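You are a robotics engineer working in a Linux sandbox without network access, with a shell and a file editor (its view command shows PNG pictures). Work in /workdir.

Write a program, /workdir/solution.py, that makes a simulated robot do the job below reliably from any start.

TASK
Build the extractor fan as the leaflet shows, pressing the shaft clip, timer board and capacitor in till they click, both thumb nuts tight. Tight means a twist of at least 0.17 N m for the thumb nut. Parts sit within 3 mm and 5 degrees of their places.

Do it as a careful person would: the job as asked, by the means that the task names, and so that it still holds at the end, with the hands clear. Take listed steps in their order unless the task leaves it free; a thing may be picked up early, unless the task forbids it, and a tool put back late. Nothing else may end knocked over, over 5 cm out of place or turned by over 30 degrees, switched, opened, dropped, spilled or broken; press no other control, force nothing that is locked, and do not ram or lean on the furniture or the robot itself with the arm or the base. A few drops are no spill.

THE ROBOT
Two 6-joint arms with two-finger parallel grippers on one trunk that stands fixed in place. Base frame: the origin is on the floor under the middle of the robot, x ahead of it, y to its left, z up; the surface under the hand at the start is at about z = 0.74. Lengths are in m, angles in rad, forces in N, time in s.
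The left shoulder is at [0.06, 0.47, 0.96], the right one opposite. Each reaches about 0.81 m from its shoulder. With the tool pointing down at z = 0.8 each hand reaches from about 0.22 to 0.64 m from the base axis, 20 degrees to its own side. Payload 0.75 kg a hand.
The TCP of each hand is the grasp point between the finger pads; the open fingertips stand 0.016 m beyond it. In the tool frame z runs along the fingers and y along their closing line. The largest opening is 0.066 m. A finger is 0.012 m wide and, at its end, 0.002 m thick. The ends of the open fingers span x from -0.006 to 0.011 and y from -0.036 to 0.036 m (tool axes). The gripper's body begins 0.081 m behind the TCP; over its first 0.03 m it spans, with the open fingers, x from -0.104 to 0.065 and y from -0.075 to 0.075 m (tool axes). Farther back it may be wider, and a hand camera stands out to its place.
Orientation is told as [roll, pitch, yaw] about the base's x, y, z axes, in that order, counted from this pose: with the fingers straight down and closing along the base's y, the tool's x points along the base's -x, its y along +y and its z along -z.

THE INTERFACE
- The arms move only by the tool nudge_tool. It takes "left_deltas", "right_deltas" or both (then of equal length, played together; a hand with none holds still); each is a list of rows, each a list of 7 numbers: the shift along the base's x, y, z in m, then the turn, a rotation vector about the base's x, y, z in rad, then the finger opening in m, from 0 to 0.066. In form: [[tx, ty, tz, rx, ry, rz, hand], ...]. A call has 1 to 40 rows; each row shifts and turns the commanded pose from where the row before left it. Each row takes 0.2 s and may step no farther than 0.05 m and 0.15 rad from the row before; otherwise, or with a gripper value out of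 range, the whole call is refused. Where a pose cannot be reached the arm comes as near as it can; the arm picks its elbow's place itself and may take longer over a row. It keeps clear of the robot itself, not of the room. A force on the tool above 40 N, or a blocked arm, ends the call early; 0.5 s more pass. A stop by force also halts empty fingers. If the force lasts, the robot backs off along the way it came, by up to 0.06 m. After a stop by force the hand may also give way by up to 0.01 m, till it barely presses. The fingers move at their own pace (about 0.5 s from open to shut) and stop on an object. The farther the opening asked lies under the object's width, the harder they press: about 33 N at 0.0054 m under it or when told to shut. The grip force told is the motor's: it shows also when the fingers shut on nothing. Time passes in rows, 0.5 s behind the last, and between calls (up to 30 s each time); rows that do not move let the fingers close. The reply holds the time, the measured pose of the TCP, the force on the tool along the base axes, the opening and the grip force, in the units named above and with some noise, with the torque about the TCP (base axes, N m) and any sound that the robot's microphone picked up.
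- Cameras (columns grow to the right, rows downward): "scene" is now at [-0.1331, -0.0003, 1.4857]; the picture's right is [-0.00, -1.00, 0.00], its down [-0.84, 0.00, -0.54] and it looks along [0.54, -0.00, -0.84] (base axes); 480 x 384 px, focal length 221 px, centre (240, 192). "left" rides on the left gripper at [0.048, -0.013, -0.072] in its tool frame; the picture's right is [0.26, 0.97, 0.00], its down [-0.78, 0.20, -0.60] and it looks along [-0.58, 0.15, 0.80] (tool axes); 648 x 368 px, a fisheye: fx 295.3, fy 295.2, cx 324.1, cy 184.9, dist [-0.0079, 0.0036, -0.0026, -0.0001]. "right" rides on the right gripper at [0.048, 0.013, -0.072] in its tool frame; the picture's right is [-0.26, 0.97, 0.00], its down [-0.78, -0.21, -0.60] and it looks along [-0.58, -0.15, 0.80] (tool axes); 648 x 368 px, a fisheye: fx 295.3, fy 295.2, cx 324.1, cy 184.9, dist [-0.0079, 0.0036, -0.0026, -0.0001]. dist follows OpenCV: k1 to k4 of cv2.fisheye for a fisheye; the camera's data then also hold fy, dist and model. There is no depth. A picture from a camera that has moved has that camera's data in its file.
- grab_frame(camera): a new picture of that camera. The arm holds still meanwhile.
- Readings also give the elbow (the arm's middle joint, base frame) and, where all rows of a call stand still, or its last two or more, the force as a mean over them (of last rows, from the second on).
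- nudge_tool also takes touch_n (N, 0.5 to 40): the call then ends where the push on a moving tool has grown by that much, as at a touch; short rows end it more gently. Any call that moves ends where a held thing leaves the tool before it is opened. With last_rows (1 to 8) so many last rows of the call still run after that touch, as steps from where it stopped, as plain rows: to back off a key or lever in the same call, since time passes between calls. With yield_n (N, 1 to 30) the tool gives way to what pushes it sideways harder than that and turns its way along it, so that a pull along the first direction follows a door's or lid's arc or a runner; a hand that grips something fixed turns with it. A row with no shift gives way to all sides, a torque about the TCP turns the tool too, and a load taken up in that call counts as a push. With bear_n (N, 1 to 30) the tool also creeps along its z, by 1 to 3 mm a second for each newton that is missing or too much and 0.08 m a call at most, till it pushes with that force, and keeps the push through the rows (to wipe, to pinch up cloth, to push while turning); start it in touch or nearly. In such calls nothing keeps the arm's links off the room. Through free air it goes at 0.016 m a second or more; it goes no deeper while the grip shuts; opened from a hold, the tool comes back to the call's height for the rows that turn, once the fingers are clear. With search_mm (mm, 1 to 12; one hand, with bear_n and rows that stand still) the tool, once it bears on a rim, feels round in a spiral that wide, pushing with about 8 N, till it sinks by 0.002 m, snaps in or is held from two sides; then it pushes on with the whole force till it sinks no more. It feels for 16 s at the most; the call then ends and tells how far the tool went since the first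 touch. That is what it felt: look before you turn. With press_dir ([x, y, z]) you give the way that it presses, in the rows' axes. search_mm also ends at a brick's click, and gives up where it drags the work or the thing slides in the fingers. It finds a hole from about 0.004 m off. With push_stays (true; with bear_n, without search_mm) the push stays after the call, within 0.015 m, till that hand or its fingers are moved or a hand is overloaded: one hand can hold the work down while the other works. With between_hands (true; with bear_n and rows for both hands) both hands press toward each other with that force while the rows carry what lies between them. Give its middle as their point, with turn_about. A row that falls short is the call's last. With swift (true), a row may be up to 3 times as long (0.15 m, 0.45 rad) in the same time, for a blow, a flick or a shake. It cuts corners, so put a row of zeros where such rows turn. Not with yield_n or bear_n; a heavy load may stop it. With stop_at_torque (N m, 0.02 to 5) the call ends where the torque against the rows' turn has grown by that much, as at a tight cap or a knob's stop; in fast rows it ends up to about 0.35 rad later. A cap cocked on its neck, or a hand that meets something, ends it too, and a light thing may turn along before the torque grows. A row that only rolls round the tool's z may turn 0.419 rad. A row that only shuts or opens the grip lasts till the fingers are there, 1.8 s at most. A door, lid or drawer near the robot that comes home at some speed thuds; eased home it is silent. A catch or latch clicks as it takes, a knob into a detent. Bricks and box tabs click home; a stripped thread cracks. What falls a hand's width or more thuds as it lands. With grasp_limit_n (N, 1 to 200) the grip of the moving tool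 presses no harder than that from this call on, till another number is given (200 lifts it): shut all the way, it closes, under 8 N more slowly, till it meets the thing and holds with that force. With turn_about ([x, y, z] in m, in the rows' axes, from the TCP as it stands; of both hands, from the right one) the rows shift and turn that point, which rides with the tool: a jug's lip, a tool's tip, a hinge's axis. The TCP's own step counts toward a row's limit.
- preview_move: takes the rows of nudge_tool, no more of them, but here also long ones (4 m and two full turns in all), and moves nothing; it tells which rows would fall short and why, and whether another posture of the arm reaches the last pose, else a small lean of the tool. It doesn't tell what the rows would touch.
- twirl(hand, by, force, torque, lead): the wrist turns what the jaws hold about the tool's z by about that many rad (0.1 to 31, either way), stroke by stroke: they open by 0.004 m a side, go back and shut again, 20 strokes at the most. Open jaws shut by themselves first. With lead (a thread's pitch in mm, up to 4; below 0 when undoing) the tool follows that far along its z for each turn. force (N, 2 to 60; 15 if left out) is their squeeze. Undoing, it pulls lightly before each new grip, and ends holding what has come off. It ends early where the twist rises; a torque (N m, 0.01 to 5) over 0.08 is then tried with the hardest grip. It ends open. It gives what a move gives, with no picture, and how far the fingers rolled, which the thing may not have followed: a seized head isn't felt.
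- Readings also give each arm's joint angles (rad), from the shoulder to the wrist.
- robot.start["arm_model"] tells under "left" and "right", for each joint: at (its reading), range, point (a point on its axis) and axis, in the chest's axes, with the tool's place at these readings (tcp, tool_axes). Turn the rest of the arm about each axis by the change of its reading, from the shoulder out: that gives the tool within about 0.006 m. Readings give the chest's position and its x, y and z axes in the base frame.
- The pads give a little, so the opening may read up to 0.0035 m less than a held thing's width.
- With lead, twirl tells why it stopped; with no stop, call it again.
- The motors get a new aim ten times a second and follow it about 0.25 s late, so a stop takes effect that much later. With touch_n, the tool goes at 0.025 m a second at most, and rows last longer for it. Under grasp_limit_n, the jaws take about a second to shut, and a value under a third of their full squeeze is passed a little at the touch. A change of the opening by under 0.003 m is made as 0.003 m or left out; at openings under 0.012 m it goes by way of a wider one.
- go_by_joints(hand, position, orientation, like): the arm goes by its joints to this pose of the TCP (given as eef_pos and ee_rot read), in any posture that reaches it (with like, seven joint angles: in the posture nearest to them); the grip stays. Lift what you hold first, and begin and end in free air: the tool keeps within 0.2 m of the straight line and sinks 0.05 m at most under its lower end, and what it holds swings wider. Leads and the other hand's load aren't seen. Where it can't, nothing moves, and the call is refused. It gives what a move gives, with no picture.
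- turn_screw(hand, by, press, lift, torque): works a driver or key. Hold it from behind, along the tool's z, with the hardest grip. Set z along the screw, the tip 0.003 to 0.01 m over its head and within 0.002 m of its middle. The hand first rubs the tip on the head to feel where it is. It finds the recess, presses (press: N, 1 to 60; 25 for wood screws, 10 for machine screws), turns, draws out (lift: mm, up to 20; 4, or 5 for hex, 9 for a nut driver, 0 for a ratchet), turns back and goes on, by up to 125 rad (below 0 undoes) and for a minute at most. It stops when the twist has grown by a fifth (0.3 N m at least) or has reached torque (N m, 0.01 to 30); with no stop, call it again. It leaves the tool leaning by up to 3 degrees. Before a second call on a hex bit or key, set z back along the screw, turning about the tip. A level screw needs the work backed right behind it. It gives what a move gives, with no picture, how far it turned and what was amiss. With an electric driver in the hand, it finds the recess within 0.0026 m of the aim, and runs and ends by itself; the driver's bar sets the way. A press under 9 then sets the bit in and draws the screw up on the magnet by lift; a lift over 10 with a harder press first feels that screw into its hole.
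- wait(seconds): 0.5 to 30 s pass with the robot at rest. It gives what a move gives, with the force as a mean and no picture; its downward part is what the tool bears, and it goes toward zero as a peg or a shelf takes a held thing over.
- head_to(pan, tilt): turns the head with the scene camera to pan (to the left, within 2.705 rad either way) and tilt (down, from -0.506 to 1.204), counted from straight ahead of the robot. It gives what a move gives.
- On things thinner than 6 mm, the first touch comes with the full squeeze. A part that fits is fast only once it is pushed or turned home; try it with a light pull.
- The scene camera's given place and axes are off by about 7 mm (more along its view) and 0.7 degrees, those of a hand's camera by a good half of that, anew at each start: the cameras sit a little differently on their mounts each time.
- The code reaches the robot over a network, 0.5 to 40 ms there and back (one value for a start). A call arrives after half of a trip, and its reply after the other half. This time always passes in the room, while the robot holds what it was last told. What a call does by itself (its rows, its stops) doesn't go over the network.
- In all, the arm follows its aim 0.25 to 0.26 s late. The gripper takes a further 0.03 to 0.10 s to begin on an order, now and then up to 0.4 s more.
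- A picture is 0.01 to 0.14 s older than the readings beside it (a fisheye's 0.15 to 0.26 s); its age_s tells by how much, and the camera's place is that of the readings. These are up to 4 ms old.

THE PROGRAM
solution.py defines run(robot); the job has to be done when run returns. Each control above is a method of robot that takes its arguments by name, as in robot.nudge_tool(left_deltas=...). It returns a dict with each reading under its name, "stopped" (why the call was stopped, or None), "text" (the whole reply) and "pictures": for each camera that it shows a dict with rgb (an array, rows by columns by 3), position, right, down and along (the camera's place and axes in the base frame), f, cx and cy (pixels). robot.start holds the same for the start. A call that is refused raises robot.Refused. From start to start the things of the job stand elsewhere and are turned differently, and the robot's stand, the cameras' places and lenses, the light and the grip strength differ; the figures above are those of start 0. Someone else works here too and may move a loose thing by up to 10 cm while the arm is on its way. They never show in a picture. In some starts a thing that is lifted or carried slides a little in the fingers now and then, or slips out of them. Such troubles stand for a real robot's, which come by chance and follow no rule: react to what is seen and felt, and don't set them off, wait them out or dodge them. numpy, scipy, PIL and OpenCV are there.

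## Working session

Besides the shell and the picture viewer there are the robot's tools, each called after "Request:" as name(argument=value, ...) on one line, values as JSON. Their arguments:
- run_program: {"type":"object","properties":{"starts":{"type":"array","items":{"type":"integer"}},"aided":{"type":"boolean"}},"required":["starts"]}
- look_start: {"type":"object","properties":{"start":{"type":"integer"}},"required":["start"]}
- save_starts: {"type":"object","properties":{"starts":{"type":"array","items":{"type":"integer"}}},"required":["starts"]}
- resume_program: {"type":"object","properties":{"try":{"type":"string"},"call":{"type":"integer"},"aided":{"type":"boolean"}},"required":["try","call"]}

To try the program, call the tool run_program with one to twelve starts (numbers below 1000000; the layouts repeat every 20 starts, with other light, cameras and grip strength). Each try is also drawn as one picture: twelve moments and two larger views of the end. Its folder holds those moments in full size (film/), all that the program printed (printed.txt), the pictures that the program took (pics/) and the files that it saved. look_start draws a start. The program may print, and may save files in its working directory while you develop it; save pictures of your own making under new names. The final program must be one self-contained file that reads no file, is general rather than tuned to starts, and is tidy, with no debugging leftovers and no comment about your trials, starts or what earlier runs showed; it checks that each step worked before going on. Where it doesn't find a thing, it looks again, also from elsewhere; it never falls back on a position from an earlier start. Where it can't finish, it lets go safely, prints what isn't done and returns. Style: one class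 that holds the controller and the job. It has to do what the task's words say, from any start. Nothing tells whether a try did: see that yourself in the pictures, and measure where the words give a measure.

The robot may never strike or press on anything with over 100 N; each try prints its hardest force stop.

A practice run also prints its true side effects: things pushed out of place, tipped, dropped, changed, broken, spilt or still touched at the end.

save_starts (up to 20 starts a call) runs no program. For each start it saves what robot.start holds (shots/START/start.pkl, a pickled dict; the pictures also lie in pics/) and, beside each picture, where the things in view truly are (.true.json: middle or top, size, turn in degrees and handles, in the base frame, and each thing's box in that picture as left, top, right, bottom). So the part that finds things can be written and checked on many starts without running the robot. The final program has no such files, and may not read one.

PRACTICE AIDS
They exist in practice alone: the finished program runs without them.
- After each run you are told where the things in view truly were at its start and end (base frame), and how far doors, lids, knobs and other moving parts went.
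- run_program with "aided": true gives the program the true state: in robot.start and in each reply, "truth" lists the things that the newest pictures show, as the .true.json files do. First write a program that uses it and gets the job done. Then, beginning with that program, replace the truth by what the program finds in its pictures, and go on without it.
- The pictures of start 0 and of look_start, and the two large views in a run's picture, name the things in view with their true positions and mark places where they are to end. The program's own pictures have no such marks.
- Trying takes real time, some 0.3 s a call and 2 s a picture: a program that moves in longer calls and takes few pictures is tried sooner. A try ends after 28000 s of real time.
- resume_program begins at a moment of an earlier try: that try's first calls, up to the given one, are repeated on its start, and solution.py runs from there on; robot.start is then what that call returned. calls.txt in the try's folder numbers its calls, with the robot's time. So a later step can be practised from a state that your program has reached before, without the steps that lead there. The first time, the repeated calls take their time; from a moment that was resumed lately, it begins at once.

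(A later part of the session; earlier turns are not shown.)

```bash
cd /workdir && cat src/e_handle.py
```

```text
    # ------------------------------------------------------------ keeping track

    def blockers(self, view, *without):
        if "cover" in without and "cover" in self.fitted:
            without = set(without) | {"housing", *self.fitted} - set(NUTS)
        things = [(place, SHAPES[kind_of(name)]["solids"]) for name, place in self.where.items()
                  if name not in without and norm(place[:2, 3] - view["camera"][:2, 3]) < 350]
        held = self.held[view["hand"]]
        if held and held[0] not in without:
            things.append((view["tool"] @ held[1], SHAPES[kind_of(held[0])]["solids"]))
        return things

    def seat(self, name):
        """Where a part belongs; one that goes onto another goes where the top of that was seen."""
        point = np.array(SEATS[name][0], float)
        point[2] -= min(self.turned.get(name, 0) * PITCH / (2 * np.pi), THREAD)
        base = {"impeller": "motor", "clip": "impeller", "filter": "ring"}.get(name)
        if base in self.fitted:
            point[:2] = apply(inv(self.where["housing"]) @ self.where[base], (0, 0, footprint(base)[:, 2].max()))[:2]
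        return self.where["housing"] @ pose(point)

    def put(self, name, place):
        """Notes where a part is; what is fitted goes along with the housing."""
        if name == "housing" and name in self.where:
            for other in self.fitted:
                self.where[other] = place @ inv(self.where[name]) @ self.where[other]
        self.where[name] = place

    def spot(self, view, name, sigma, least=0.4):
        """Measures a part that lies near its known place; tells whether it is there."""
        found = self.match(view, name, self.where[name], sigma)
        self.note("spot", name, found)
        if found["match"] > least:
            self.put(name, found["place"])
        return found["match"] > least

    def spot_housing(self, view, sigma):
        """Measures the housing, by its cover once that is on; tells whether it is there."""
        if "cover" not in self.fitted:
            return self.spot(view, "housing", sigma)
        before = self.where["cover"]
        seen = self.spot(view, "cover", sigma)
        change, self.where["cover"] = self.where["cover"] @ inv(before), before
        self.put("housing", change @ self.where["housing"])
        return seen

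    def lose(self, hand):
        """Notes that a part has left the hand."""
        name, hold = self.held[hand]
        self.where[name], self.held[hand] = flat(*(self.tool(hand) @ hold)[:2, 3]), None
        raise self.Lost(name)

    def fit_hold(self, view, hold, sigma, tries=600):
        """Measures the part in the fingers, near a supposed hold."""
        name, tool = self.held[view["hand"]][0], view["tool"]
        found = fit(view, SHAPES[kind_of(name)], tool @ hold, sigma, tool @ pose((2, 0, 9)), self.blockers(view, name), tries)
        return {**found, "hold": inv(tool) @ found["place"]}

    def check_hold(self, hand, view):
        """Measures how the part lies in the fingers: about as it was taken, unless two pictures show that it slid."""
        name = self.held[hand][0]
        width, play = HANDLING[kind_of(name)][0], np.array(PLAY.get(name, FIRM), float)
        found, slid = self.fit_hold(view, self.taken[hand], play), self.fit_hold(view, self.taken[hand], play + SLIDE, 3000)
        self.note("hold", name, found, "slid", slid)
        if slid["match"] > max(0.5, found["match"] + 0.15) and slid["found"] > 1.2 * found["found"] + 4:
            self.move(hand, within_reach(hand, raised(view["tool"], 30)), 8)
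            view = self.look(hand)
            found, slid = (self.fit_hold(view, hold, play) for hold in (self.taken[hand], slid["hold"]))
            self.note("hold again", name, found, "slid", slid)
            if slid["match"] > max(0.45, found["match"] + 0.1) and slid["found"] > 1.15 * found["found"] + 2:
                found, self.taken[hand] = slid, slid["hold"]
                self.note("SLID", name)
        if self.width(hand) < width / 3 and (width > 5 or found["match"] < 0.4):
            self.lose(hand)
        if found["match"] > 0.3:
            self.held[hand] = name, found["hold"]

    # ------------------------------------------------------------ handling

    def park(self, hand):
        target = tool_at((300, 540 if hand == "left" else -540, 960), 0)
        if norm(self.tool(hand)[:3, 3] - target[:3, 3]) > 40:
            self.travel(hand, target)

    def load(self, hand):
        return self.reading[hand + "_mean force"][2]

    def gap(self, hand, target):
        return self.tool(hand)[2, 3] - target[2, 3]

    def lower(self, hand, target, force=5.0, step=4.0):
        """Goes down toward the target till something bears that force; tells how far above it the tool stays."""
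        free, gaps = self.load(hand), [np.inf, np.inf, self.gap(hand, target)]
        while gaps[-1] > 0.3 and gaps[-3] - gaps[-1] > 0.3 and self.load(hand) - free < force:
            self.move(hand, raised(target, max(gaps[-1] - step, -1)), 1.5, learn=False)
            gaps.append(self.gap(hand, target))
            self.note("lower", self.tool(hand)[:3, 3] - target[:3, 3], self.reading[hand + "_mean force"])
        return gaps[-1]

    def bear(self, hand, target, force):
        """Presses down ever harder, following what gives way, till a click; tells how far above the target it ends."""
        level, gap = 0.0, self.gap(hand, target)
        for _ in range(12):
            if self.clicked or gap < -4:
                break
            before, level, last = level, min(level + 6, force), gap
            self.press(hand, raised(target, gap), level, 3, before)
            gap = self.gap(hand, target)
            self.note("bear", level, self.tool(hand)[:3, 3] - target[:3, 3], self.reading[hand + "_mean force"])
            if before == force and last - gap < 0.3:
                break
        if level:
            self.press(hand, self.tool(hand), 1, 2, level)
        return gap

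    def pick(self, hand, name, grip):
        """Takes a part, looking at it on the way, and lifts it a little; one that lies askew is only squared up."""
        tool = self.options(hand, name, self.where[name], self.maps(name), [grip])[1][0]
        hold = inv(tool) @ self.where[name]
        rise = apply(self.where[name], footprint(name))[:, 2].max() + 6 - apply(tool, (7, 0, TIP))[2]
        slant = 1.3 if name in STANDING else 0.3
        if not self.spot(self.look_from(hand, within_reach(hand, raised(tool, rise + 18))), name, (6, 6, 1, slant, slant, 4)):
            raise self.Lost(name)
        self.opening[hand] = min(OPEN, grip[1] + 14)
        self.settle(hand, raised(self.where[name] @ inv(hold), rise), 1.0, 3)
        if not self.spot(self.look(hand), name, (1.5, 1.5, 1, 0.3, 0.3, 1), 0.3):
            raise self.Lost(name)
        tool = self.where[name] @ inv(hold)
        self.move(hand, raised(tool, 3), 6)
        self.settle(hand, tool, 0.6, 4)
        self.grip(hand, 0, HANDLING[kind_of(name)][2])
        if 0.3 < abs(hold[1, 2]) < 0.9:
            self.let_go(hand)
            raise self.Lost(name)
        self.source[hand] = self.tool(hand)
        offset = twist_of(inv(self.source[hand]) @ tool) * (1, 0, 1, 0, 1, 0)
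        self.taken[hand] = pose(offset[:3], offset[3:]) @ hold
        self.held[hand] = name, self.taken[hand]
        del self.where[name]
        self.note("grip", name, self.width(hand), self.reading[hand + "_finger_force"], twist_of(inv(tool) @ self.tool(hand)))
        self.move(hand, within_reach(hand, raised(self.tool(hand), 30)), 6)
        self.check_hold(hand, self.look(hand))

    def let_go(self, hand, room=9.0):
        self.grip(hand, self.width(hand) + room)
        self.move(hand, within_reach(hand, raised(self.tool(hand), 35)), 8)

    def release(self, hand):
        name, hold = self.held[hand]
        self.where[name], self.held[hand] = self.tool(hand) @ hold, None
        self.let_go(hand)

    def actual_grasp(self, hand):
        return inv(self.held[hand][1]), self.width(hand), 0.0

    def posed(self, hand, place):
        """The best of the like places for the part in the hand; None if the hand gets at none of them."""
        name, hold = self.held[hand]
        cost, tool = self.options(hand, name, place, margins(self.heights() - LEEWAY), [self.actual_grasp(hand)], 8.0)
        if np.isfinite(cost[0]):
            return tool[0] @ hold
        self.note("no clear pose", name)
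        return None if rests(name, 0, 0) else place

    def set_down(self, hand, place=None):
        """Puts the held part on the table: at this place if the hand gets there, else at a free one or at its last."""
        name = self.held[hand][0]
        place = None if place is None else self.posed(hand, place)
        if place is None:
            rest = self.best_rest(name, self.heights(), [self.actual_grasp(hand)], [hand])
            place = None if rest is None else self.posed(hand, rest)
        if place is None:
            self.put_back(hand)
            raise self.Lost(name)
        self.travel(hand, within_reach(hand, raised(place, 24) @ inv(self.held[hand][1])))
        self.check_hold(hand, self.look(hand))
        tool = place @ inv(self.held[hand][1])
        self.settle(hand, raised(tool, 4), 1.0, 3)
        self.lower(hand, raised(tool, -3), 7 if name == "housing" else 3, 3)
        self.release(hand)
        self.where[name] = place

    def put_back(self, hand):
        """Returns the held part to where it was taken."""
        tool = self.source[hand]
        self.travel(hand, within_reach(hand, raised(tool, 40)))
        self.settle(hand, raised(tool, 25), 0.6, 4)
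        self.lower(hand, raised(tool, -2), 7 if self.held[hand][0] == "housing" else 3, 3)
        self.release(hand)

    def make_way(self, name):
        """Moves a neighbour aside if no hand gets at the part otherwise."""
        place = self.where[name]
        if np.isfinite(self.rate(name, place, self.maps(name)).min()):
            return
        for other in sorted(self.where, key=lambda n: norm(self.where[n][:2, 3] - place[:2, 3])):
            if other not in (name, "housing", "holder", *STANDING, *self.fitted) \
                    and np.isfinite(self.rate(name, place, self.maps(name, other)).min()):
                return self.put_aside(other, flat(*place[:2, 3]), [drum(170, 0, 5)])

    def put_aside(self, name, place, solids):
        """Moves a part off the ground that these solids cover."""
        rest = self.best_rest(name, np.maximum(self.heights(name), relief([(place, solids)])))
        if rest is None:
            raise self.Failed(f"there is no room to put the {name} aside")
        self.set_down(self.bring(name, rest, False), rest)

    def bring(self, name, goal, seated):
        """Takes a part, regrasping it as needed, till a hand holds it in a way fit for the goal; gives that hand."""
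        self.make_way(name)
        for _ in range(6):
            hand, grip, place, final = self.route(name, goal, seated)
            if final and name == "cover" and seated:
                self.preview_seat(hand, grip)
            self.pick(hand, name, grip)
            if final and self.posed(hand, goal) is not None:
                return hand
            self.set_down(hand, None if final else place)
        raise self.Failed(f"the {name} could not be brought near")
```

```bash
cd /workdir && cat src/dd_survey.py src/de_plan.py
```

```text
    # ------------------------------------------------------------ finding things

    def vantage(self, hand, point, turn, lean, distance):
        """The reachable tool pose that shows a point most nearly from the wished side, slope and distance."""
        choices = corners(turn * np.linspace(1, 0, 5), lean + np.arange(0, 1.05, 0.15), distance * 1.2 ** np.arange(6))
        choices = choices[np.argsort(norm((choices - (turn, lean, distance)) / (0.5, 0.25, 80), axis=1))]
        tools = np.array([tool_at(point, bearing(hand, point) + side, slope) @ pose((0.33 * far - 48, 0, 72 - 0.94 * far))
                          for side, slope, far in choices])
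        heights, skin = widened(self.heights(), 20), np.vstack([finger_skin(OPEN)[::3], HAND_SKIN])
        for tool in tools[strain(hand, tools) < 2]:
            points = apply(tool, skin)
            if headroom(heights, points) > 25 and points[:, 2].min() > TABLE + 110:
                return tool
        return None

    def look_from(self, hand, tool):
        self.park(OTHER[hand])
        if not self.held[hand]:
            self.opening[hand] = OPEN
        self.travel(hand, tool)
        return self.look(hand)

    def survey(self, hand, turn=0.0):
        """Pictures of one side of the table."""
        side = 1 if hand == "left" else -1
        return [self.look_from(hand, within_reach(hand, tool_at((x, side * y, 1040), turn, lean))) for x, y, lean in SURVEY]

    def study_housing(self, hand, sides):
        """Calibrates an arm by looking at the housing from several sides."""
        been = []
        for turn, lean in sides:
            tool = self.vantage(hand, self.where["housing"][:3, 3] + (0, 0, 40), turn, lean, 210)
            if tool is None or any(np.allclose(tool, other) for other in been):
                continue
            been.append(tool)
            rough = sum(s["hand"] == hand and s["stand"] == self.housing_moves for s in self.sightings) < 3
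            seen = self.sight_housing(self.look_from(hand, tool), (12, 12, 6, 3, 3, 4) if rough else (3, 3, 3, 1, 1, 1), 3000 if rough else 600)
            self.note("study", hand, turn, lean, seen)

    def detect(self, views, name, slack=1.0):
        """Searches the pictures for a part, leaving out what is known; gives its place or None."""
        kind, masks = kind_of(name), []
        colour, filled, free, height = LOOKS[kind]
        lift = SEATS[name][0][2] if name in self.fitted else 0
        unknown = {name, "holder"} | (set(STANDING) if name in STANDING else set())
        unknown |= {"housing", *self.fitted} if name in ("housing", *self.fitted) else set()
        for view in views:
            masks.append(view["shown"].copy())
            for other, place in self.where.items():
                if other not in unknown:
                    masks[-1] &= ~silhouette(view, apply(place, footprint(other)))
        best, best_merit = None, 0.0
        for spot, contrast in likely_spots(views, masks, colour, filled, free, height + lift):
            if contrast < best_merit / 2:
                break
            patch = spot + np.vstack([circle(filled), circle(filled / 2)])
            worth = [sample(mask.astype(np.float32), project(v["lens"], apply(inv(v["camera"]), patch))).mean()
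                     - norm(spot - v["camera"][:3, 3]) / 1200 for v, mask in zip(views, masks)]
            chosen = [views[i] for i in np.argsort(worth)[::-1][:2] if worth[i] > max(max(worth) - 0.25, 0)]
            if not chosen:
                continue
            sigma = np.array([6 + filled / 12] * 2 + [1, 0.5, 0.5, 0]) * slack + (0, 0, 0, 0, 0, 12)
            fits = [self.match(chosen[0], name, raised(place, lift), sigma) for place in stances(name, *spot[:2])]
            fits = [max(fits, key=lambda f: f["found"] * f["match"])]
            fits += [self.match(view, name, fits[0]["place"], sigma * (0.6, 0.6, 1, 1, 1, 0.2)) for view in chosen[1:]]
            match = np.mean([f["match"] for f in fits])
            self.note("candidate", name, spot[:2], contrast, [round(float(f["match"]), 2) for f in fits])
            if fits[0]["match"] > 0.4 and match > 0.35 and match * contrast > best_merit:
                best, best_merit = fits[0]["place"], match * contrast
        return best

    def beside_board(self, views, name):
        """Searches the pictures for a part in the holder's other slot; gives its place or None."""
        if "board" not in self.where:
            return None
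        board = self.where["board"]
        views = sorted(views, key=lambda view: norm(view["camera"][:3, 3] - board[:3, 3]))[:6]
        places = [flat(*apply(board, (side, 0, 0))[:2], yaw_of(board) + np.pi / 2, TABLE + 10) for side in (-47, 47)]
        best = max((self.match(view, name, place, (4, 4, 1, 0.5, 0.5, 3)) for place in places for view in views),
                   key=lambda found: found["found"] * found["match"])
        return best["place"] if best["match"] > 0.5 else None

    def match(self, view, name, place, sigma, tries=600):
        axes = pose(apply(place, footprint(name).mean(0)))
        return fit(view, SHAPES[kind_of(name)], place, np.array(sigma, float), axes, self.blockers(view, name), tries)

    def face(self, views, name):
        """Turns a part's place round if its marked face shows on the other side; tells how sure that is."""
        turn, points, normal, weights, bias = MARKS[name]
        evidence = 0.0
        for view in views:
            found = self.match(view, name, self.where[name], (5, 5, 1, 0.5, 0.5, 2))
            for sign, place in ((1, found["place"]), (-1, found["place"] @ turn)):
                sight = apply(inv(place), view["camera"][:3, 3]) - points.mean(0)
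                pixels = project(view["lens"], apply(inv(view["camera"]) @ place, points))
                if found["match"] > 0.45 and sight @ normal > 0.3 * norm(sight) \
                        and in_sight(view, apply(place, points), self.blockers(view, name)).all():
                    marked = np.clip(np.median(sample(view["tints"], pixels), 0) @ weights + bias, -1, 1)
                    self.note("face", name, sign, marked, sight @ normal / norm(sight))
                    evidence += sign * marked
        if evidence < 0:
            self.where[name] = self.where[name] @ turn
        return abs(evidence)

    def orient(self, views, name):
        """Makes sure which way round a part lies, looking at it from the side if the pictures leave a doubt."""
        views, point = list(views), apply(self.where[name], MARKS[name][1].mean(0))
        hand = nearest_hand(point)
        normal = self.where[name][:3, :3] @ MARKS[name][2]
        turn = wrap(2 * (np.arctan2(normal[1], normal[0]) - bearing(hand, point))) / 2
        for side, lean in ((turn, 0.35), (turn - np.copysign(np.pi, turn), 0.35), (turn, 0.6), (0, 0)):
            if self.face(views, name) > 1.4:
                return
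            tool = self.vantage(hand, point, side, lean, 170)
            if tool is not None:
                views.append(self.look_from(hand, tool))
        if self.face(views, name) < 0.3:
            raise self.Failed(f"it can't be seen which way round the {name} lies")

    def find_parts(self):
        """Looks the table over, calibrates both arms on the housing and finds every part."""
        views = []
        for turn in (0.0, 0.7, -0.7):
            views += self.survey("left", turn) + self.survey("right", turn)
            if "housing" not in self.where:
                place = self.detect(views, "housing", 3.0)
                if place is None:
                    continue
                self.put("housing", flat(*place[:2, 3], yaw_of(place)))
                for hand in HANDS:
                    self.study_housing(hand, SIDES)
                for view in views:
                    self.sight_housing(self.locate_view(view), (3, 3, 3, 1, 1, 1), 600)
                self.weed_sightings()
            for name in PARTS:
                for finder in (self.beside_board, self.detect)[name != "flap":]:
                    place = None if name in self.where else finder([self.locate_view(view) for view in views], name)
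                    if place is not None:
                        self.put(name, place)
            if all(name in self.where for name in PARTS):
                break
        else:
            raise self.Failed("not found: " + ", ".join(name for name in PARTS if name not in self.where))
        self.place_holder()
        for name in MARKS:
            self.orient(views, name)
        for name in SEATS:
            point = apply(self.where[name], footprint(name).mean(0))
            hand = nearest_hand(point)
            tool = self.vantage(hand, point, 0, 0, 170) if span(hand, point) > 700 else None
            if tool is not None:
                self.spot(self.look_from(hand, tool), name, (8, 8, 1, 0.3, 0.3, 5))

    def place_holder(self):
        """The holder lies between the flap and the board, which stand in it."""
        flap, board = self.where["flap"][:2, 3], self.where["board"][:2, 3]
        yaw = np.arctan2(*(board - flap)[::-1]) - np.pi / 2
        self.where["holder"] = flat(*(flap + board) / 2, yaw)
        if abs(wrap(yaw_of(self.where["flap"]) - yaw)) > np.pi / 2:
            self.where["flap"] = self.where["flap"] @ pose(turn=(0, 0, np.pi))

    def shift_holder(self, name, last):
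        """Takes it that the holder, with what else stands in it, went along with a part that was moved."""
        turn = wrap(2 * (yaw_of(self.where[name]) - yaw_of(last))) / 2
        change = flat(*self.where[name][:2, 3], turn) @ inv(flat(*last[:2, 3]))
        for other in {"holder", *STANDING} - {name, *self.fitted}:
            self.where[other] = change @ self.where[other]

    def search(self, point):
        """Takes more and more pictures: first round about a point, then all over the table."""
        hand, views = nearest_hand(point), []
        for turn in (0, 0.9, -0.9):
            tool = self.vantage(hand, point, turn, 0, 300)
            if tool is not None:
                views.append(self.look_from(hand, tool))
                yield views
        for each in (hand, OTHER[hand]):
            views += self.survey(each)
            yield views

    def find_again(self, name):
        """Looks for a thing that is not where it was; the closed fan is known by its cover."""
        sought = "cover" if name == "housing" and "cover" in self.fitted else name
        last = self.where[sought]
        for views in self.search(np.r_[apply(last, footprint(sought).mean(0))[:2], TABLE]):
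            place = self.detect(views, sought, 2.0 if name == "housing" else 1.0)
            if place is None:
                continue
            self.note("found again", name, place[:3, 3] - last[:3, 3])
            if sought != name:
                place = max(equivalents(sought, place), key=lambda p: p[:3, 0] @ last[:3, 0]) @ inv(last) @ self.where[name]
            self.put(name, flat(*place[:2, 3], yaw_of(place)) if name == "housing" else place)
            if name in MARKS:
                self.orient(views, name)
            if name in STANDING and norm((last - self.where["holder"])[:2, 3]) < 40:
                self.shift_holder(name, last)
            return
        raise self.Failed(f"the {name} can't be found")

    # ------------------------------------------------------------ planning

    def heights(self, *without, things=None):
        things = self.where if things is None else things
        return relief([(flat(0, 0), PLATFORM + LEAFLET)] + [(place, SHAPES[kind_of(name)]["solids"])
                                                            for name, place in things.items() if name not in without])

    def maps(self, *without, things=None):
        return margins(self.heights(*without, things=things))

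    def options(self, hand, name, place, maps, grips, room=14.0, lean_cost=2.0):
        """For each grasp of a part at a place: the least cost and the tool pose that has it."""
        tools = equivalents(name, place)[None] @ np.array([grip[0] for grip in grips])[:, None]
        level = np.abs(tools[..., 2, 1]) < 0.14
        costs = np.full(level.shape, np.inf)
        if level.any():
            costs[level] = effort(hand, tools[level]) + lean_cost * lean_of(tools[level]) ** 2
        least, chosen = np.full(len(grips), np.inf), tools[:, 0].copy()
        for i in np.flatnonzero(np.isfinite(costs.min(1))):
            skin = finger_skin(min(OPEN, grips[i][1] + room))
            for k in np.argsort(costs[i]):
                if costs[i, k] >= least[i]:
                    break
                tight, roomy, wide = (headroom(heights, apply(tools[i, k], points))
                                      for heights, points in zip(maps, (skin, skin, HAND_SKIN)))
                cost = costs[i, k] + (np.inf if tight < 0.3 or wide < 4 else (roomy < 0.3) + 0.5 * (wide < 15))
                if cost < least[i]:
                    least[i], chosen[i] = cost, tools[i, k]
        return least + [grip[2] for grip in grips], chosen

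    def rate(self, name, place, maps, *terms):
        """The cost of every grasp of a part at a place, the left hand's first."""
        return np.concatenate([self.options(hand, name, place, maps, grasps(name), *terms)[0] for hand in HANDS])

    def rate_seat(self, name, seat, maps):
        return self.rate(name, seat, maps, 8.0, 12.0 if HANDLING[kind_of(name)][3] > 2 else 4.0)

    def route(self, name, goal, seated):
        """The first leg of the best way to the goal, by regrasping on the table if need be.

        It gives the hand, the grasp, the place to go to and whether that is the goal."""
        maps, places = self.maps(name), [self.where[name], goal]
        costs = [self.rate(name, places[0], maps), self.rate_seat(name, goal, maps) if seated else self.rate(name, goal, maps)]
        if not np.isfinite(costs[0].min() + costs[1].min()):
            raise self.Failed(f"no hand gets at the {name} or at its place")
        if (costs[0] + costs[1]).min() > costs[0].min() + costs[1].min() + RELAY_COST:
            places += free_places(name, self.heights(name))
            costs += [self.rate(name, place, maps) + 0.2 for place in places[2:]]
        costs, spots = np.array(costs), np.array([place[:2, 3] for place in places])
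        legs = np.array([(cost + costs).min(1) + norm(spots - spot, axis=1) / 600 for cost, spot in zip(costs, spots)])
        totals, before = dijkstra(legs + RELAY_COST, indices=0, return_predecessors=True)
        if not np.isfinite(totals[1]):
            raise self.Failed(f"there is no way to carry the {name}")
        first = 1
        while before[first] != 0:
            first = before[first]
        side, grip = divmod((costs[0] + costs[first]).argmin(), len(grasps(name)))
        self.note("route", name, HANDS[side], grip, totals[1], places[first][:3, 3], first == 1)
        return HANDS[side], grasps(name)[grip], places[first], first == 1

    def best_rest(self, name, heights, grips=None, hands=HANDS):
        """The free place to which a part is most easily brought with one of these grasps; None if there is none."""
        maps, places = margins(heights - (0 if grips is None else LEEWAY)), free_places(name, heights)
        if grips is None:
            grips, start = grasps(name), self.where[name]
            lifts = self.rate(name, start, self.maps(name))
        else:
            lifts, start = 0.0, self.tool(hands[0])
        costs = [(lifts + np.concatenate([self.options(hand, name, place, maps, grips)[0] for hand in hands])).min()
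                 + norm(place[:2, 3] - start[:2, 3]) / 600 for place in places]
        return places[np.argmin(costs)] if np.isfinite(min(costs, default=np.inf)) else None

    def nut_work(self, name, stands):
        """For each place of the housing, turning hand and brace of the other hand: the cost of tightening a nut."""
        studs, holds = stands @ pose(SEATS[name][0]), stands[:, None] @ braces(name)
        costs = []
        for hand, side in zip(HANDS, (1, -1)):
            turning = np.min([effort(hand, studs @ tool_at((0, 0, 15), heading)) for heading in (0, 2.1, 4.2)], 0)
            apart = side * (studs[:, None, 1, 3] - holds[..., 1, 3] + HAND_LENGTH * holds[..., 1, 2])
            clear = (apart > 110) & (studs[:, :1, 3] > 236)
            costs.append(2 * turning[:, None] + effort(OTHER[hand], holds) + np.where(clear, 0, np.inf))
        return np.stack(costs, 1)

    def rough_costs(self, name, goals, lean_cost):
        """The cost of carrying a part to each of many goals, by the arms' reach alone."""
        grips = grasps(name)
        picks = self.rate(name, self.where[name], self.maps(things={})).reshape(2, -1)
        turns = equivalents(name, np.eye(4))[::max(1, HANDLING[kind_of(name)][3] // 3)]
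        upright = [i for i, grip in enumerate(grips) if lean_of(grip[0]) < 0.1][:4]
        direct, best = np.full((2, len(goals)), np.inf)
        for hand, pick in zip(HANDS, picks):
            for i in {*upright, *[i for i in np.argsort(pick)[:3 if len(turns) > 2 else 10] if np.isfinite(pick[i])]}:
                cost = effort(hand, goals[:, None] @ (turns @ grips[i][0])).min(1) + lean_cost * lean_of(grips[i][0]) ** 2
                direct, best = np.minimum(direct, pick[i] + cost), np.minimum(best, cost)
        return np.minimum(direct, best + min(picks.min(), 9) + 2 * RELAY_COST) if rests(name, 0, 0) else direct

    def crowded(self, name, stands):
        """For each place of the housing: whether this thing lies in its way."""
        points = apply(self.where[name], footprint(name))[:, :2]
        points = cv2.convexHull(points.astype(np.float32))[:, 0]
        points = np.vstack([points, (points + np.roll(points, 1, 0)) / 2, points.mean(0)])
        own = (points - stands[:, None, :2, 3]) @ stands[:, :2, :2]
        return (np.abs(own - (0, 11.5)) < (90 + 18, 86.5 + 18)).all(2).any(1)

    def judge_stand(self, stand):
        """The cost of the job with the housing at this place, and the parts that have to make way first."""
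        things, total, in_way = {**self.where, "housing": stand}, 0.0, []
        for name in SEATS:
            maps = self.maps(name, things=things)
            pick, seat = self.rate(name, things.pop(name), maps), self.rate_seat(name, stand @ pose(SEATS[name][0]), maps)
            moved = stand is not self.where["housing"]
            if not np.isfinite(pick.min()) and not np.isfinite(self.rate(name, self.where[name], self.maps(name, "housing", things=things)).min()):
                pick = self.rate(name, self.where[name], self.maps(things={}))
            elif moved and (self.crowded(name, stand[None])[0] or not np.isfinite(pick.min())):
                in_way.append(name)
                pick = self.rate(name, self.where[name], self.maps(name)) + 2 * RELAY_COST
            total += min((pick + seat).min(), pick.min() + seat.min() + 2 * RELAY_COST if rests(name, 0, 0) else np.inf)
            if name in CLICKING:
                total += min(self.options(hand, "housing", stand, maps, tampers(name), 0.0, 12.0)[0].min() for hand in HANDS)
            if not np.isfinite(total):
                break
        return total + sum(self.nut_work(name, stand[None]).min() for name in NUTS), in_way

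    def rank_stands(self, stands):
        """The best of these places for the housing: for each the cost, the parts in its way and the place."""
        here = self.where["housing"]
        costs = norm(stands[:, :2, 3] - here[:2, 3], axis=1) / 600
        for name in (*SEATS, "holder"):
            costs += self.crowded(name, stands) * (1e3 if name in (*STANDING, "holder") else 2 * RELAY_COST)
        costs += 1e3 * ((footprint("housing") @ stands[:, 0, :3].T + stands[:, 0, 3]).min(0) < 200)
        for name in (*STANDING, *NUTS, "housing", "cover", "motor", "capacitor", "filter"):
            stands, costs = stands[costs < 1e3], costs[costs < 1e3]
            if not len(stands):
                return []
            if name in NUTS:
                costs += self.nut_work(name, stands).min((1, 2))
            elif name == "housing":
                costs += self.rough_costs(name, stands, 2.0)
            else:
                costs += self.rough_costs(name, stands @ pose(SEATS[name][0]), 4.0) * (4 if name == "motor" else 1)
        choices, lifts = [], self.rate("housing", here, self.maps("housing"))
        while len(choices) < 40 and costs.min() < 1e3 and sum(choice[0] < 1e3 for choice in choices) < 10:
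            stand = stands[costs.argmin()]
            costs[np.abs(stands - stand)[:, :2].max(1)[:, [0, 3]].dot((1 / 0.3, 1 / 35)) < 1] = np.inf
            total, in_way = self.judge_stand(stand)
            drops = self.rate("housing", stand, self.maps("housing", *in_way))
            carry = min((lifts + drops).min(), lifts.min() + drops.min() + 4 * RELAY_COST)
            choices.append((total + carry + 2 * RELAY_COST, in_way, stand))
        return choices

    def choose_stand(self):
        """The best place for the housing, and the parts that have to make way for it."""
        grid = corners(range(295, 500, 20), range(-240, 361, 30), np.arange(24) * np.pi / 12)
        choices = [(*self.judge_stand(self.where["housing"]), self.where["housing"])]
        for shift in corners((0, 10), (0, 15), (0, np.pi / 24)):
            choices += self.rank_stands(np.array([flat(*spot) for spot in grid + shift]))
            if sum(choice[0] < 1e3 for choice in choices) >= 8:
                break
        total, in_way, stand = min(choices, key=lambda choice: choice[0])
        self.note("stand", stand[:2, 3], np.degrees(yaw_of(stand)), in_way, total, np.array([c[0] for c in choices]))
        if not np.isfinite(total):
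            raise self.Failed("there is no place for the housing at which the hands can fit every part")
        return stand, in_way
```

```bash
cd /workdir && cat src/cc_parts.py src/d_robot.py
```

```text
# ---------------------------------------------------------------- how the parts are held and where they go
# Per part: the width between the fingers, the height of the fingertips on it, the squeeze (N), and in how many
# turns about its axis it is the same.
HANDLING = {"housing": (4, 40, 200, 1), "mount": (4, 10, 15, 24), "flap": (3, 51, 200, 1), "motor": (6, 25, 200, 24),
            "impeller": (16, 5, 200, 24), "clip": (15, 2.5, 200, 24), "capacitor": (25, 36, 200, 24),
            "board": (1.6, 43, 200, 1), "ring": (52, 4.5, 20, 24), "filter": (58, 4, 20, 24),
            "cover": (34.5, 28.5, 200, 2), "nut": (24, 3, 200, 24)}
# Per part, in the leaflet's order: where it sits in the housing, how far above that it first meets its seat, below
# which height it has surely entered, and how hard it is pressed in (N).
SEATS = {"mount": ((*AXIS, 4), 8, 4.5, 10), "flap": ((-48.9, 64.1, 4), 47, 42, 8),
         "motor": ((*AXIS, 4), 18, 14, 18), "impeller": ((*AXIS, 26), 24, 20, 12),
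         "clip": ((*AXIS, 41), 9, 5.5, 20), "board": ((60, -34, 6), 13, 6, 20),
         "capacitor": ((*SOCKET, 4), 17, 13.5, 20), "ring": ((*AXIS, 50.3), 6, 2.5, 5),
         "filter": ((*AXIS, 53), 12, 8, 5), "cover": ((0, 0, 46), 15, 11, 6),
         "nut 1": ((*STUDS[0], 77.3), 7, 3.5, 3), "nut 2": ((*STUDS[1], 77.3), 7, 3.5, 3)}
CLICKING = ("clip", "board", "capacitor")
STANDING = ("flap", "board")
NUTS = ("nut 1", "nut 2")
# Per part, in the order in which they are looked for: its colour against the table's (warmth, greenness,
# brightness), a radius that it fills, one that it leaves free, and the height at which that holds.
LOOKS = {"housing": ((-0.53, -0.04, 0.4), 70, 125, 30), "cover": ((-0.53, -0.04, 0.6), 72, 122, 22),
         "board": ((-0.5, 0.23, 0), 10, 32, 50), "flap": ((0.35, 0.16, 0.15), 10, 32, 45),
         "ring": ((-0.6, -0.05, 0.3), 50, 57, 3), "impeller": ((-1.2, -0.03, 0.1), 34, 44, 12),
         "filter": ((-0.55, -0.04, 0.5), 25, 33, 12), "capacitor": ((-0.55, -0.05, 0.65), 15, 33, 15),
         "mount": ((-0.4, -0.05, -0.55), 23, 29, 10), "clip": ((0.4, -0.42, 0), 6, 12, 7),
         "nut": ((-0.55, -0.04, 0.6), 10, 17, 10), "motor": ((-0.42, -0.05, 0.3), 17, 24, 16)}
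PARTS = (*list(LOOKS)[:-2], *NUTS, "motor")
# For parts whose outline is the same both ways round: the half turn, points on the marked face, its normal, and
# weights and a bias that make a number of its colour: positive for the marked face, negative for the plain one.
MARKS = {"capacitor": (pose((0, 0, 54), (np.pi, 0, 0)), circle(5, 54, count=8), UP, (0, 0, -2), -1.2),
         "board": (pose(turn=(0, 0, np.pi)), corners((1,), (-16, -12, -8, 8, 12, 16), (21, 25, 29)), (1, 0, 0),
                   (0, -5, 0), 1.5)}
# How far a part may lie from where it was taken (mm and degrees along and about the tool's axes), and after a slide.
PLAY = {"housing": (3, 1, 2, 2, 4, 4), "cover": (0.8, 0.6, 1, 1, 1.5, 1.5), "mount": (1, 0.6, 1, 1.5, 2, 1.5)}
FIRM, SLIDE = (0.6, 0.5, 0.9, 0.5, 1, 0.5), (2.5, 0, 5, 0, 12, 0)
RELAY_COST, LEEWAY = 1.5, 3.0
TIGHT, SNUG, STROKE, PITCH, THREAD = 0.28, 0.215, 2.2, 0.8, 5.0
PECKS = np.vstack([np.zeros((2, 3)), circle(1.0, count=5), circle(2.0, count=8)])
LEANS = (0, 0.2, 0.4, 0.6, 0.75, 0.9)
SURVEY = ((290, 100, -0.3), (440, 170, -0.2), (540, 280, 0.15), (440, 380, -0.3), (440, 560, -0.3), (290, 500, -0.3))
SIDES = ((0, 0.1), (0, 0.5), (0.7, 0.45), (0.9, 0), (1.9, 0), (-0.7, 0.45), (-0.9, 0), (-1.9, 0))
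LYING = pose((0, 0, 12.5), (0, np.pi / 2, 0)) @ pose((0, 0, -27))
PLATFORM = [box((0, 192), (-620, 620), (0, 108))]
LEAFLET = [box((x, x + 20), (-700, 500), (0, 2 * (x - 750))) for x in range(770, 900, 20)]


def kind_of(name):
    return name.split()[0]


@cache
def footprint(name):
    """Points on a part's outside, close enough together to check it against the map."""
    points = np.vstack([corner for _, corner in SHAPES[kind_of(name)]["solids"]])
    low, high = points.min(0), points.max(0)
    grid = corners(*[np.linspace(a, b, int((b - a) / 10) + 2) for a, b in zip(low[:2], high[:2])], (low[2], high[2]))
    if name != "holder" and HANDLING[kind_of(name)][3] > 2:
        grid = np.vstack([grid[norm(grid[:, :2], axis=1) < high[0]], circle(high[0], low[2], count=24),
                          circle(high[0], high[2], count=24)])
    return grid


def pinch(tips, heading, lean, ahead=2.0):
    """The tool pose that has the pads round an upright line, with the fingertips reaching down to this point of it."""
    return tool_at(tips + (7 * np.cos(lean) + 5.5 * abs(np.sin(lean))) * UP, heading, lean) @ pose((-ahead, 0, -9))


@cache
def grasps(name):
    """The ways to hold a part: the tool's pose in the part's frame, the width between the fingers and a cost."""
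    kind = kind_of(name)
    width, tips = HANDLING[kind][:2]

    def grasp(x, y, heading, lean, cost=0.0):
        return pinch((x, y, tips), heading, lean, 0 if kind == "nut" else 2), width, cost

    if kind == "housing":
        return [grasp(AXIS[0] + 54 * np.cos(a), 54 * np.sin(a), a + side, lean, 1.5 * a * a)
                for a in np.linspace(-0.9, 0.9, 7) for side in (-np.pi / 2, np.pi / 2) for lean in LEANS[:5]]
    if kind in STANDING:
        along = 0 if kind == "flap" else np.pi / 2
        return [grasp(0, 0, along + flip, lean) for flip in (0, np.pi) for lean in (-0.4, -0.2, *LEANS[:5])]
    if kind == "capacitor":
        tip, slopes = pose((-2, 0, -10)), np.radians((-142, -135, -125, -110, -90, -70, -55, -45, -38))
        return [grasp(0, 0, 0, 0),
                *[(tool_at((0, 0, z), 0, side * slope) @ tip, width, abs(z - 30) / 40)
                  for z in (30, 14, 44) for slope in slopes for side in (-1, 1)],
                *[(pose((0, 0, 27), (0, 0, turn)) @ pose(turn=(side * np.pi / 2, 0, 0)) @ raised(tip, -short), 54, 0.5 + short / 3)
                  for turn in (0, np.pi / 24) for side in (-1, 1) for short in (0, 6)],
                *[(pose((0, 0, z), (skew, 0, 0)) @ tool_at((0, 0, 0), 0, slope) @ tip, 54, 3 + 3 * abs(skew))
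                  for z in (14, 40) for skew in (-0.8, -0.4, 0.4, 0.8) for slope in (*slopes[[0, -1]], *-slopes[[0, -1]])]]
    if kind == "mount":
        return [grasp(0, 21, 0, lean) for lean in LEANS]
    if kind == "cover":
        return [grasp(0, 0, heading, lean) for heading in np.arange(12) * np.pi / 12 for lean in (*LEANS, 1.0)]
    return [grasp(0, 0, 0, lean) for lean in LEANS]


def tampers(name):
    """The ways to press on a fitted part with the shut fingertips, as grasps of the housing."""
    top = np.add(SEATS[name][0], footprint(name)[:, 2].max() * UP)
    headings = (0, np.pi) if name == "board" else np.arange(12) * np.pi / 6
    return [(tool_at(top, heading, lean) @ pose((-2, 0, -TIP)), 0.0, 0.0) for heading in headings for lean in (0, 0.2)]


@cache
def braces(name):
    """Tool poses in the housing's frame that hold the other stud, out of the way of a hand that turns this nut."""
    x, y, _ = SEATS[name][0]
    tools = [pinch((-x, -y, 75.3), heading, lean) for heading in np.arange(24) * np.pi / 12 for lean in (0.2, 0.4, 0.6, 0.75)]
    return np.array([tool for tool in tools if norm(apply(tool, HAND_SKIN)[:, :2] - (x, y), axis=1).min() > 132])


def equivalents(name, place):
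    count = HANDLING[kind_of(name)][3]
    return np.array([place @ pose(turn=(0, 0, 2 * np.pi * i / count)) for i in range(count)])


def rests(name, x, y):
    """The ways in which a part can lie at a spot on the table."""
    turns = np.arange(12) * np.pi / 6
    if name == "capacitor":
        return [flat(x, y)] + [flat(x, y, yaw) @ LYING for yaw in turns]
    if name in ("cover", "housing"):
        return [flat(x, y, yaw) for yaw in turns[:6 if name == "cover" else 12]]
    return [] if name in STANDING else [flat(x, y)]


def free_places(name, heights):
    """Places on the table, within reach, where a part could be put down."""
    heights, step = widened(heights, 22), 60 if name in ("cover", "housing", "capacitor") else 30
    places = [place for x in range(240, 560, step) for y in range(-420, 421, step) for place in rests(name, x, y)]
    return [place for place in places if headroom(heights, apply(place, footprint(name))) > -1]


def stances(name, x, y):
    """The ways in which a part may be found at a spot."""
    if name in STANDING:
        return [flat(x, y, yaw, TABLE + 10) for yaw in np.arange(6) * np.pi / 6]
    return rests(name, x, y)[:7] if name == "capacitor" else rests(name, x, y)

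class FanBuilder:
    """Drives both arms, keeps track of the parts and builds the fan."""

    class Failed(Exception):
        """A step did not work."""

    class Lost(Failed):
        """The named thing is not where it should be."""

    def __init__(self, robot):
        self.robot = robot
        self.reading = dict(robot.start)
        self.chain = {hand: self.read_chain(hand) for hand in HANDS}
        self.zero = {hand: np.zeros(6) for hand in HANDS}
        self.mount = {hand: self.read_mount(hand) for hand in HANDS}
        self.mount_error = {hand: np.zeros(6) for hand in HANDS}
        self.aim = {hand: pose(self.read_pose(hand)[:3, 3]) @ TOOL_DOWN for hand in HANDS}
        self.opening = {hand: OPEN for hand in HANDS}
        self.lag = {hand: np.array([[0, -6, 2, 0, -20, 0], [5.5, 13, 7, 2.5, 2.5, 5]]).T / 1000 for hand in HANDS}
        self.lag_doubt = {hand: np.tile(np.diag([0.01, 0.003]) ** 2, (6, 1, 1)) for hand in HANDS}
        self.sightings = []
        self.housing_moves = 0
        self.clicked = False
        self.where = {}
        self.fitted = []
        self.turned = dict.fromkeys(NUTS, 0.0)
        self.twists = {name: [0.0] for name in NUTS}
        self.held = dict.fromkeys(HANDS)
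        self.taken = dict.fromkeys(HANDS)
        self.source = dict.fromkeys(HANDS)
#INIT

    # ------------------------------------------------------------ kinematics

    def read_chain(self, hand):
        arm = self.reading["arm_model"][hand]
        chest = np.eye(4)
        chest[:3, :3] = np.transpose(self.reading["chest axes"])
        chest[:3, 3] = np.multiply(self.reading["chest position"], 1000)
        tool = pose(np.multiply(arm["tcp"], 1000), Rotation.from_matrix(np.transpose(arm["tool_axes"])).as_rotvec())
        axes = np.array(arm["axis"])[JOINTS] @ chest[:3, :3].T
        return {"at": np.array(arm["at"])[JOINTS], "range": np.array(arm["range"])[JOINTS], "tool": chest @ tool,
                "points": apply(chest, np.array(arm["point"])[JOINTS] * 1000), "axes": axes / norm(axes, axis=1)[:, None]}

    def read_pose(self, hand):
        turn = Rotation.from_euler("xyz", self.reading[hand + "_ee_rot"]).as_rotvec()
        return pose(np.multiply(self.reading[hand + "_eef_pos"], 1000), turn) @ TOOL_DOWN

    def read_mount(self, hand):
        picture = self.reading["pictures"][hand]
        turn = Rotation.from_matrix(np.transpose([picture[key] for key in ("right", "down", "along")])).as_rotvec()
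        return inv(self.read_pose(hand)) @ pose(np.multiply(picture["position"], 1000), turn)

    def forward(self, hand, joints):
        """The tool pose at these joint angles, and its Jacobian."""
        chain = self.chain[hand]
        moved, points, axes = np.eye(4), np.empty((6, 3)), np.empty((6, 3))
        for i, angle in enumerate(joints - chain["at"]):
            points[i], axes[i] = apply(moved, chain["points"][i]), moved[:3, :3] @ chain["axes"][i]
            step = pose(turn=axes[i] * angle)
            step[:3, 3] = points[i] - step[:3, :3] @ points[i]
            moved = step @ moved
        tool = moved @ chain["tool"]
        return tool, np.vstack([np.cross(axes, tool[:3, 3] - points).T, axes.T])

    def solve(self, hand, target, joints):
        """Joint angles near the given ones for a tool pose, and by how much they miss it."""
        weights = np.array([1, 1, 1, 200, 200, 200])
        low, high = self.chain[hand]["range"].T
        for _ in range(30):
            tool, jacobian = self.forward(hand, joints)
            miss = np.r_[target[:3, 3] - tool[:3, 3], cv2.Rodrigues(target[:3, :3] @ tool[:3, :3].T)[0][:, 0]] * weights
            if norm(miss) < 0.02:
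                break
            jacobian = jacobian * weights[:, None]
            step = np.linalg.solve(jacobian.T @ jacobian + 20 * np.eye(6), jacobian.T @ miss)
            joints = np.clip(joints + step * min(1, 0.4 / np.abs(step).max()), low + 0.01, high - 0.01)
        return joints, norm(miss)

    def joints(self, hand):
        """The joint angles as the motors tell them."""
        return self.solve(hand, self.read_pose(hand), np.array(self.reading[hand + "_joint angles"])[JOINTS])[0]

    def tool(self, hand):
        """Where the tool truly is."""
        return self.forward(hand, self.joints(hand) + self.zero[hand])[0]

    def width(self, hand):
        return self.reading[hand + "_width"] * 1000

    # ------------------------------------------------------------ motion

    def call(self, control, **arguments):
        try:
            reply = getattr(self.robot, control)(**arguments)
        except self.robot.Refused as refusal:
            raise self.Failed(f"{control} was refused: {refusal}") from refusal
        self.reading.update(reply)
        self.clicked |= any(text.startswith("heard") and "snap" in text for text in reply["text"].split("\n"))
        return reply

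    def resync(self, hand):
        """Takes up the commanded pose again after the robot has changed it by itself."""
        self.aim[hand] = self.forward(hand, self.joints(hand) + self.lag[hand][:, 0])[0]
        self.lag_doubt[hand][:, 0, 0] += 0.02 ** 2

    def send(self, hand, aims, **options):
        """Commands these poses one after the other; tells whether all of them were played."""
        rows, last = [], self.aim[hand]
        for aim in aims:
            shift, turn = (aim[:3, 3] - last[:3, 3]) / 1000, turn_of(aim @ inv(last))
            pieces = int(max(norm(shift) / 0.049, norm(turn) / 0.148)) + 1
            rows += [[*map(float, np.r_[shift, turn] / pieces), self.opening[hand] / 1000]] * pieces
            last = aim
        self.aim[hand] = last
        rows += [[0.0] * 6 + [self.opening[hand] / 1000]] * 2
        for first in range(0, len(rows), 40):
            reply = self.call("nudge_tool", **{hand + "_deltas": rows[first:first + 40]}, **options)
            if reply["stopped"] or "out of reach" in reply["text"]:
                for each in HANDS:
                    self.resync(each)
                if self.held[hand] and "left the tool" in str(reply["stopped"]):
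                    self.lose(hand)
                return False
        return True

    def drive(self, hand, course, loads=None, learn=True):
        """Follows true joint angles, leading each joint by its sag and friction and by the load it is to exert."""
        start = last = self.joints(hand) + self.zero[hand]
        side, aims = np.zeros(6), []
        for i, joints in enumerate(course):
            side = np.clip(side + (joints - last) / 0.0012, -1, 1)
            asked = joints - self.zero[hand] + self.lag[hand][:, 0] + self.lag[hand][:, 1] * side
            if loads is not None:
                asked = asked + self.forward(hand, joints)[1].T @ loads[i] / STIFFNESS
            aims.append(self.forward(hand, asked)[0])
            last = joints
        done = self.send(hand, aims)
        if done and learn:
            self.learn_lag(hand, asked, side, self.joints(hand) + self.zero[hand] - start)
        return done

    def learn_lag(self, hand, asked, side, travel):
        """A Kalman step on each joint's sag and friction."""
        behind = asked - self.joints(hand)
        for i in range(6):
            doubt = self.lag_doubt[hand][i]
            doubt += np.diag([0.0007 ** 2 + (0.012 * norm(travel[:3])) ** 2, 0.0003 ** 2])
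            way = side[i] if abs(side[i]) == 1 else np.sign(travel[i]) * (abs(travel[i]) > 0.004)
            if way:
                row = np.array([1, way])
                gain = doubt @ row / (row @ doubt @ row + 0.002 ** 2)
                self.lag[hand][i] += gain * (behind[i] - row @ self.lag[hand][i])
                self.lag[hand][i, 1] = np.clip(self.lag[hand][i, 1], 0.001, 0.04)
                doubt -= np.outer(gain, row @ doubt)

    def course(self, hand, targets):
        joints, course = self.joints(hand) + self.zero[hand], []
        for target in targets:
            joints = self.solve(hand, target, joints)[0]
            course.append(joints)
        return course

    def move(self, hand, target, pace=25.0, learn=True):
        """A straight move at so many mm a row."""
        return self.drive(hand, self.course(hand, straight(self.tool(hand), target, pace)), learn=learn)

    def settle(self, hand, target, slack=0.5, tries=6, point=(0, 0, TIP)):
        """Corrects till the given point of the tool is within slack of where the target pose puts it."""
        for _ in range(tries):
            tool = self.tool(hand)
            miss = apply(target, point) - apply(tool, point)
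            if norm(miss * (1, 1, 0.6)) < slack and norm(turn_of(target @ inv(tool))) < 0.012 + 0.01 * slack:
                return True
            self.move(hand, target)
        return False

    def travel(self, hand, target, gap=25.0):
        """Goes up, across by the joints and down to the target, clear of everything known."""
        heights, skin = widened(self.heights(), 14), np.vstack([finger_skin(self.opening[hand])[::3], HAND_SKIN])
        if self.held[hand]:
            name, hold = self.held[hand]
            skin = np.vstack([skin, apply(hold, footprint(name))])
        for _ in range(3):
            start = self.tool(hand)
            begin, end = postures(hand, np.array([within_reach(hand, start), within_reach(hand, target)]))[0]
            count = int(max(norm(target[:3, 3] - start[:3, 3]) / 30, np.abs(end - begin).max() / 0.11)) + 2
            across = [self.forward(hand, joints)[0] for joints in np.linspace(begin, end, count)]
            level = max(tool[2, 3] + gap - headroom(heights, apply(tool, skin)) for tool in across)
            across = [within_reach(hand, raised(tool, max(level, z) - tool[2, 3]))
                      for tool, z in zip(across, np.linspace(start[2, 3], target[2, 3], count))]
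            if self.drive(hand, self.course(hand, straight(start, across[0], 15) + across[1:]
                                            + straight(across[-1], target, 15))):
                return
        raise self.Failed("the arm did not get through")

    def press(self, hand, target, force, rows=3, before=0.0):
        """Aims at the target and bears down on what is in the way, from one force to another."""
        joints = self.course(hand, [target])[0]
        loads = [np.array([0, 0, -f, 0, 0, 0]) for f in np.linspace(before, force, rows + 1)[1:]]
        return self.drive(hand, [joints] * rows, loads, learn=False)

    def grip(self, hand, opening, force=None):
        self.opening[hand] = float(np.clip(opening, 0, OPEN))
        self.send(hand, [self.aim[hand]], **({} if force is None else {"grasp_limit_n": force}))
        return self.width(hand)

    # ------------------------------------------------------------ seeing and calibrating

    def look(self, hand):
        picture = self.call("grab_frame", camera=hand)["pictures"][hand]
        view = {"hand": hand, "rgb": picture["rgb"], "features": features(picture["rgb"]), "joints": self.joints(hand),
                "lens": (picture["f"], picture["fy"], picture["cx"], picture["cy"], *picture["dist"]),
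                "fingers": fingers(self.width(hand)), "width": self.width(hand)}
        view["tints"], view["shown"] = tints(self.locate_view(view))
        return view

    def camera(self, hand, joints, zero, error):
        tool = self.forward(hand, joints + zero)[0]
        return tool, tool @ pose(error[:3]) @ self.mount[hand] @ pose(turn=error[3:])

    def locate_view(self, view):
        hand = view["hand"]
        view["tool"], view["camera"] = self.camera(hand, view["joints"], self.zero[hand], self.mount_error[hand])
        return view

    def sight_housing(self, view, sigma, tries):
        """Measures the camera against the housing and keeps that for the calibration."""
        axes = pose(self.where["housing"][:3, 3] + (0, 0, 50))
        found = fit(view, SHAPES["housing"], self.where["housing"], sigma, axes, tries=tries)
        if found["match"] < 0.5 or found["found"] < 70:
            return False
        spread = inv(found["information"] * 2 + np.diag([0.01] * 3 + [100] * 3)) + np.diag([0.15] * 3 + [0.001] * 3) ** 2
        self.sightings.append({"hand": view["hand"], "joints": view["joints"], "stand": self.housing_moves,
                               "seen": inv(view["camera"]) @ found["place"], "root": np.linalg.cholesky(inv(spread)).T})
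        self.calibrate()
        return True

    def calibrate(self):
        """Finds the joints' zeros, the cameras' seats and the housing's places that fit all sightings."""
        stands = sorted({s["stand"] for s in self.sightings})
        spread = np.tile([0.02, 0.006, 0.006, 0.035, 0.03, 0.04, 2.5, 2.5, 2.5, 0.006, 0.006, 0.006], 2)
        guess = [np.r_[self.zero[hand], self.mount_error[hand]] for hand in HANDS]
        for stand in stands:
            s = next(s for s in self.sightings if s["stand"] == stand)
            hand = s["hand"]
            place = self.camera(hand, s["joints"], self.zero[hand], self.mount_error[hand])[1] @ s["seen"]
            guess.append([place[0, 3], place[1, 3], yaw_of(place)])

        def misses(x):
            out = [x[:24] / spread]
            for s in self.sightings:
                own = x[12 * HANDS.index(s["hand"]):][:12]
                seen = self.camera(s["hand"], s["joints"], own[:6], own[6:])[1] @ s["seen"]
                true = flat(*x[24 + 3 * stands.index(s["stand"]):][:3])
                shift = apply(seen, (0, 0, 50)) - apply(true, (0, 0, 50))
                out.append(s["root"] @ np.r_[shift, cv2.Rodrigues(seen[:3, :3] @ true[:3, :3].T)[0][:, 0]])
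            return np.concatenate(out)

        scale = np.r_[spread, [5, 5, 0.05] * len(stands)]
        x = least_squares(misses, np.concatenate(guess), x_scale=scale, loss="soft_l1", f_scale=2, max_nfev=15).x
        for i, hand in enumerate(HANDS):
            self.zero[hand], self.mount_error[hand] = x[12 * i:12 * i + 6], x[12 * i + 6:12 * i + 12]
        self.put("housing", flat(*x[-3:]))
        return norm(misses(x)[24:].reshape(-1, 6), axis=1)

    def weed_sightings(self):
        """Drops the sightings that don't agree with the others."""
        while self.sightings:
            errors = self.calibrate()
            worst = self.sightings[errors.argmax()]
            if errors.max() < 7 or sum(s["hand"] == worst["hand"] and s["stand"] == worst["stand"] for s in self.sightings) < 4:
                self.note("calibrated", errors, *[np.r_[self.zero[h] * 1000, self.mount_error[h][:3]] for h in HANDS])
                return
            del self.sightings[errors.argmax()]
```

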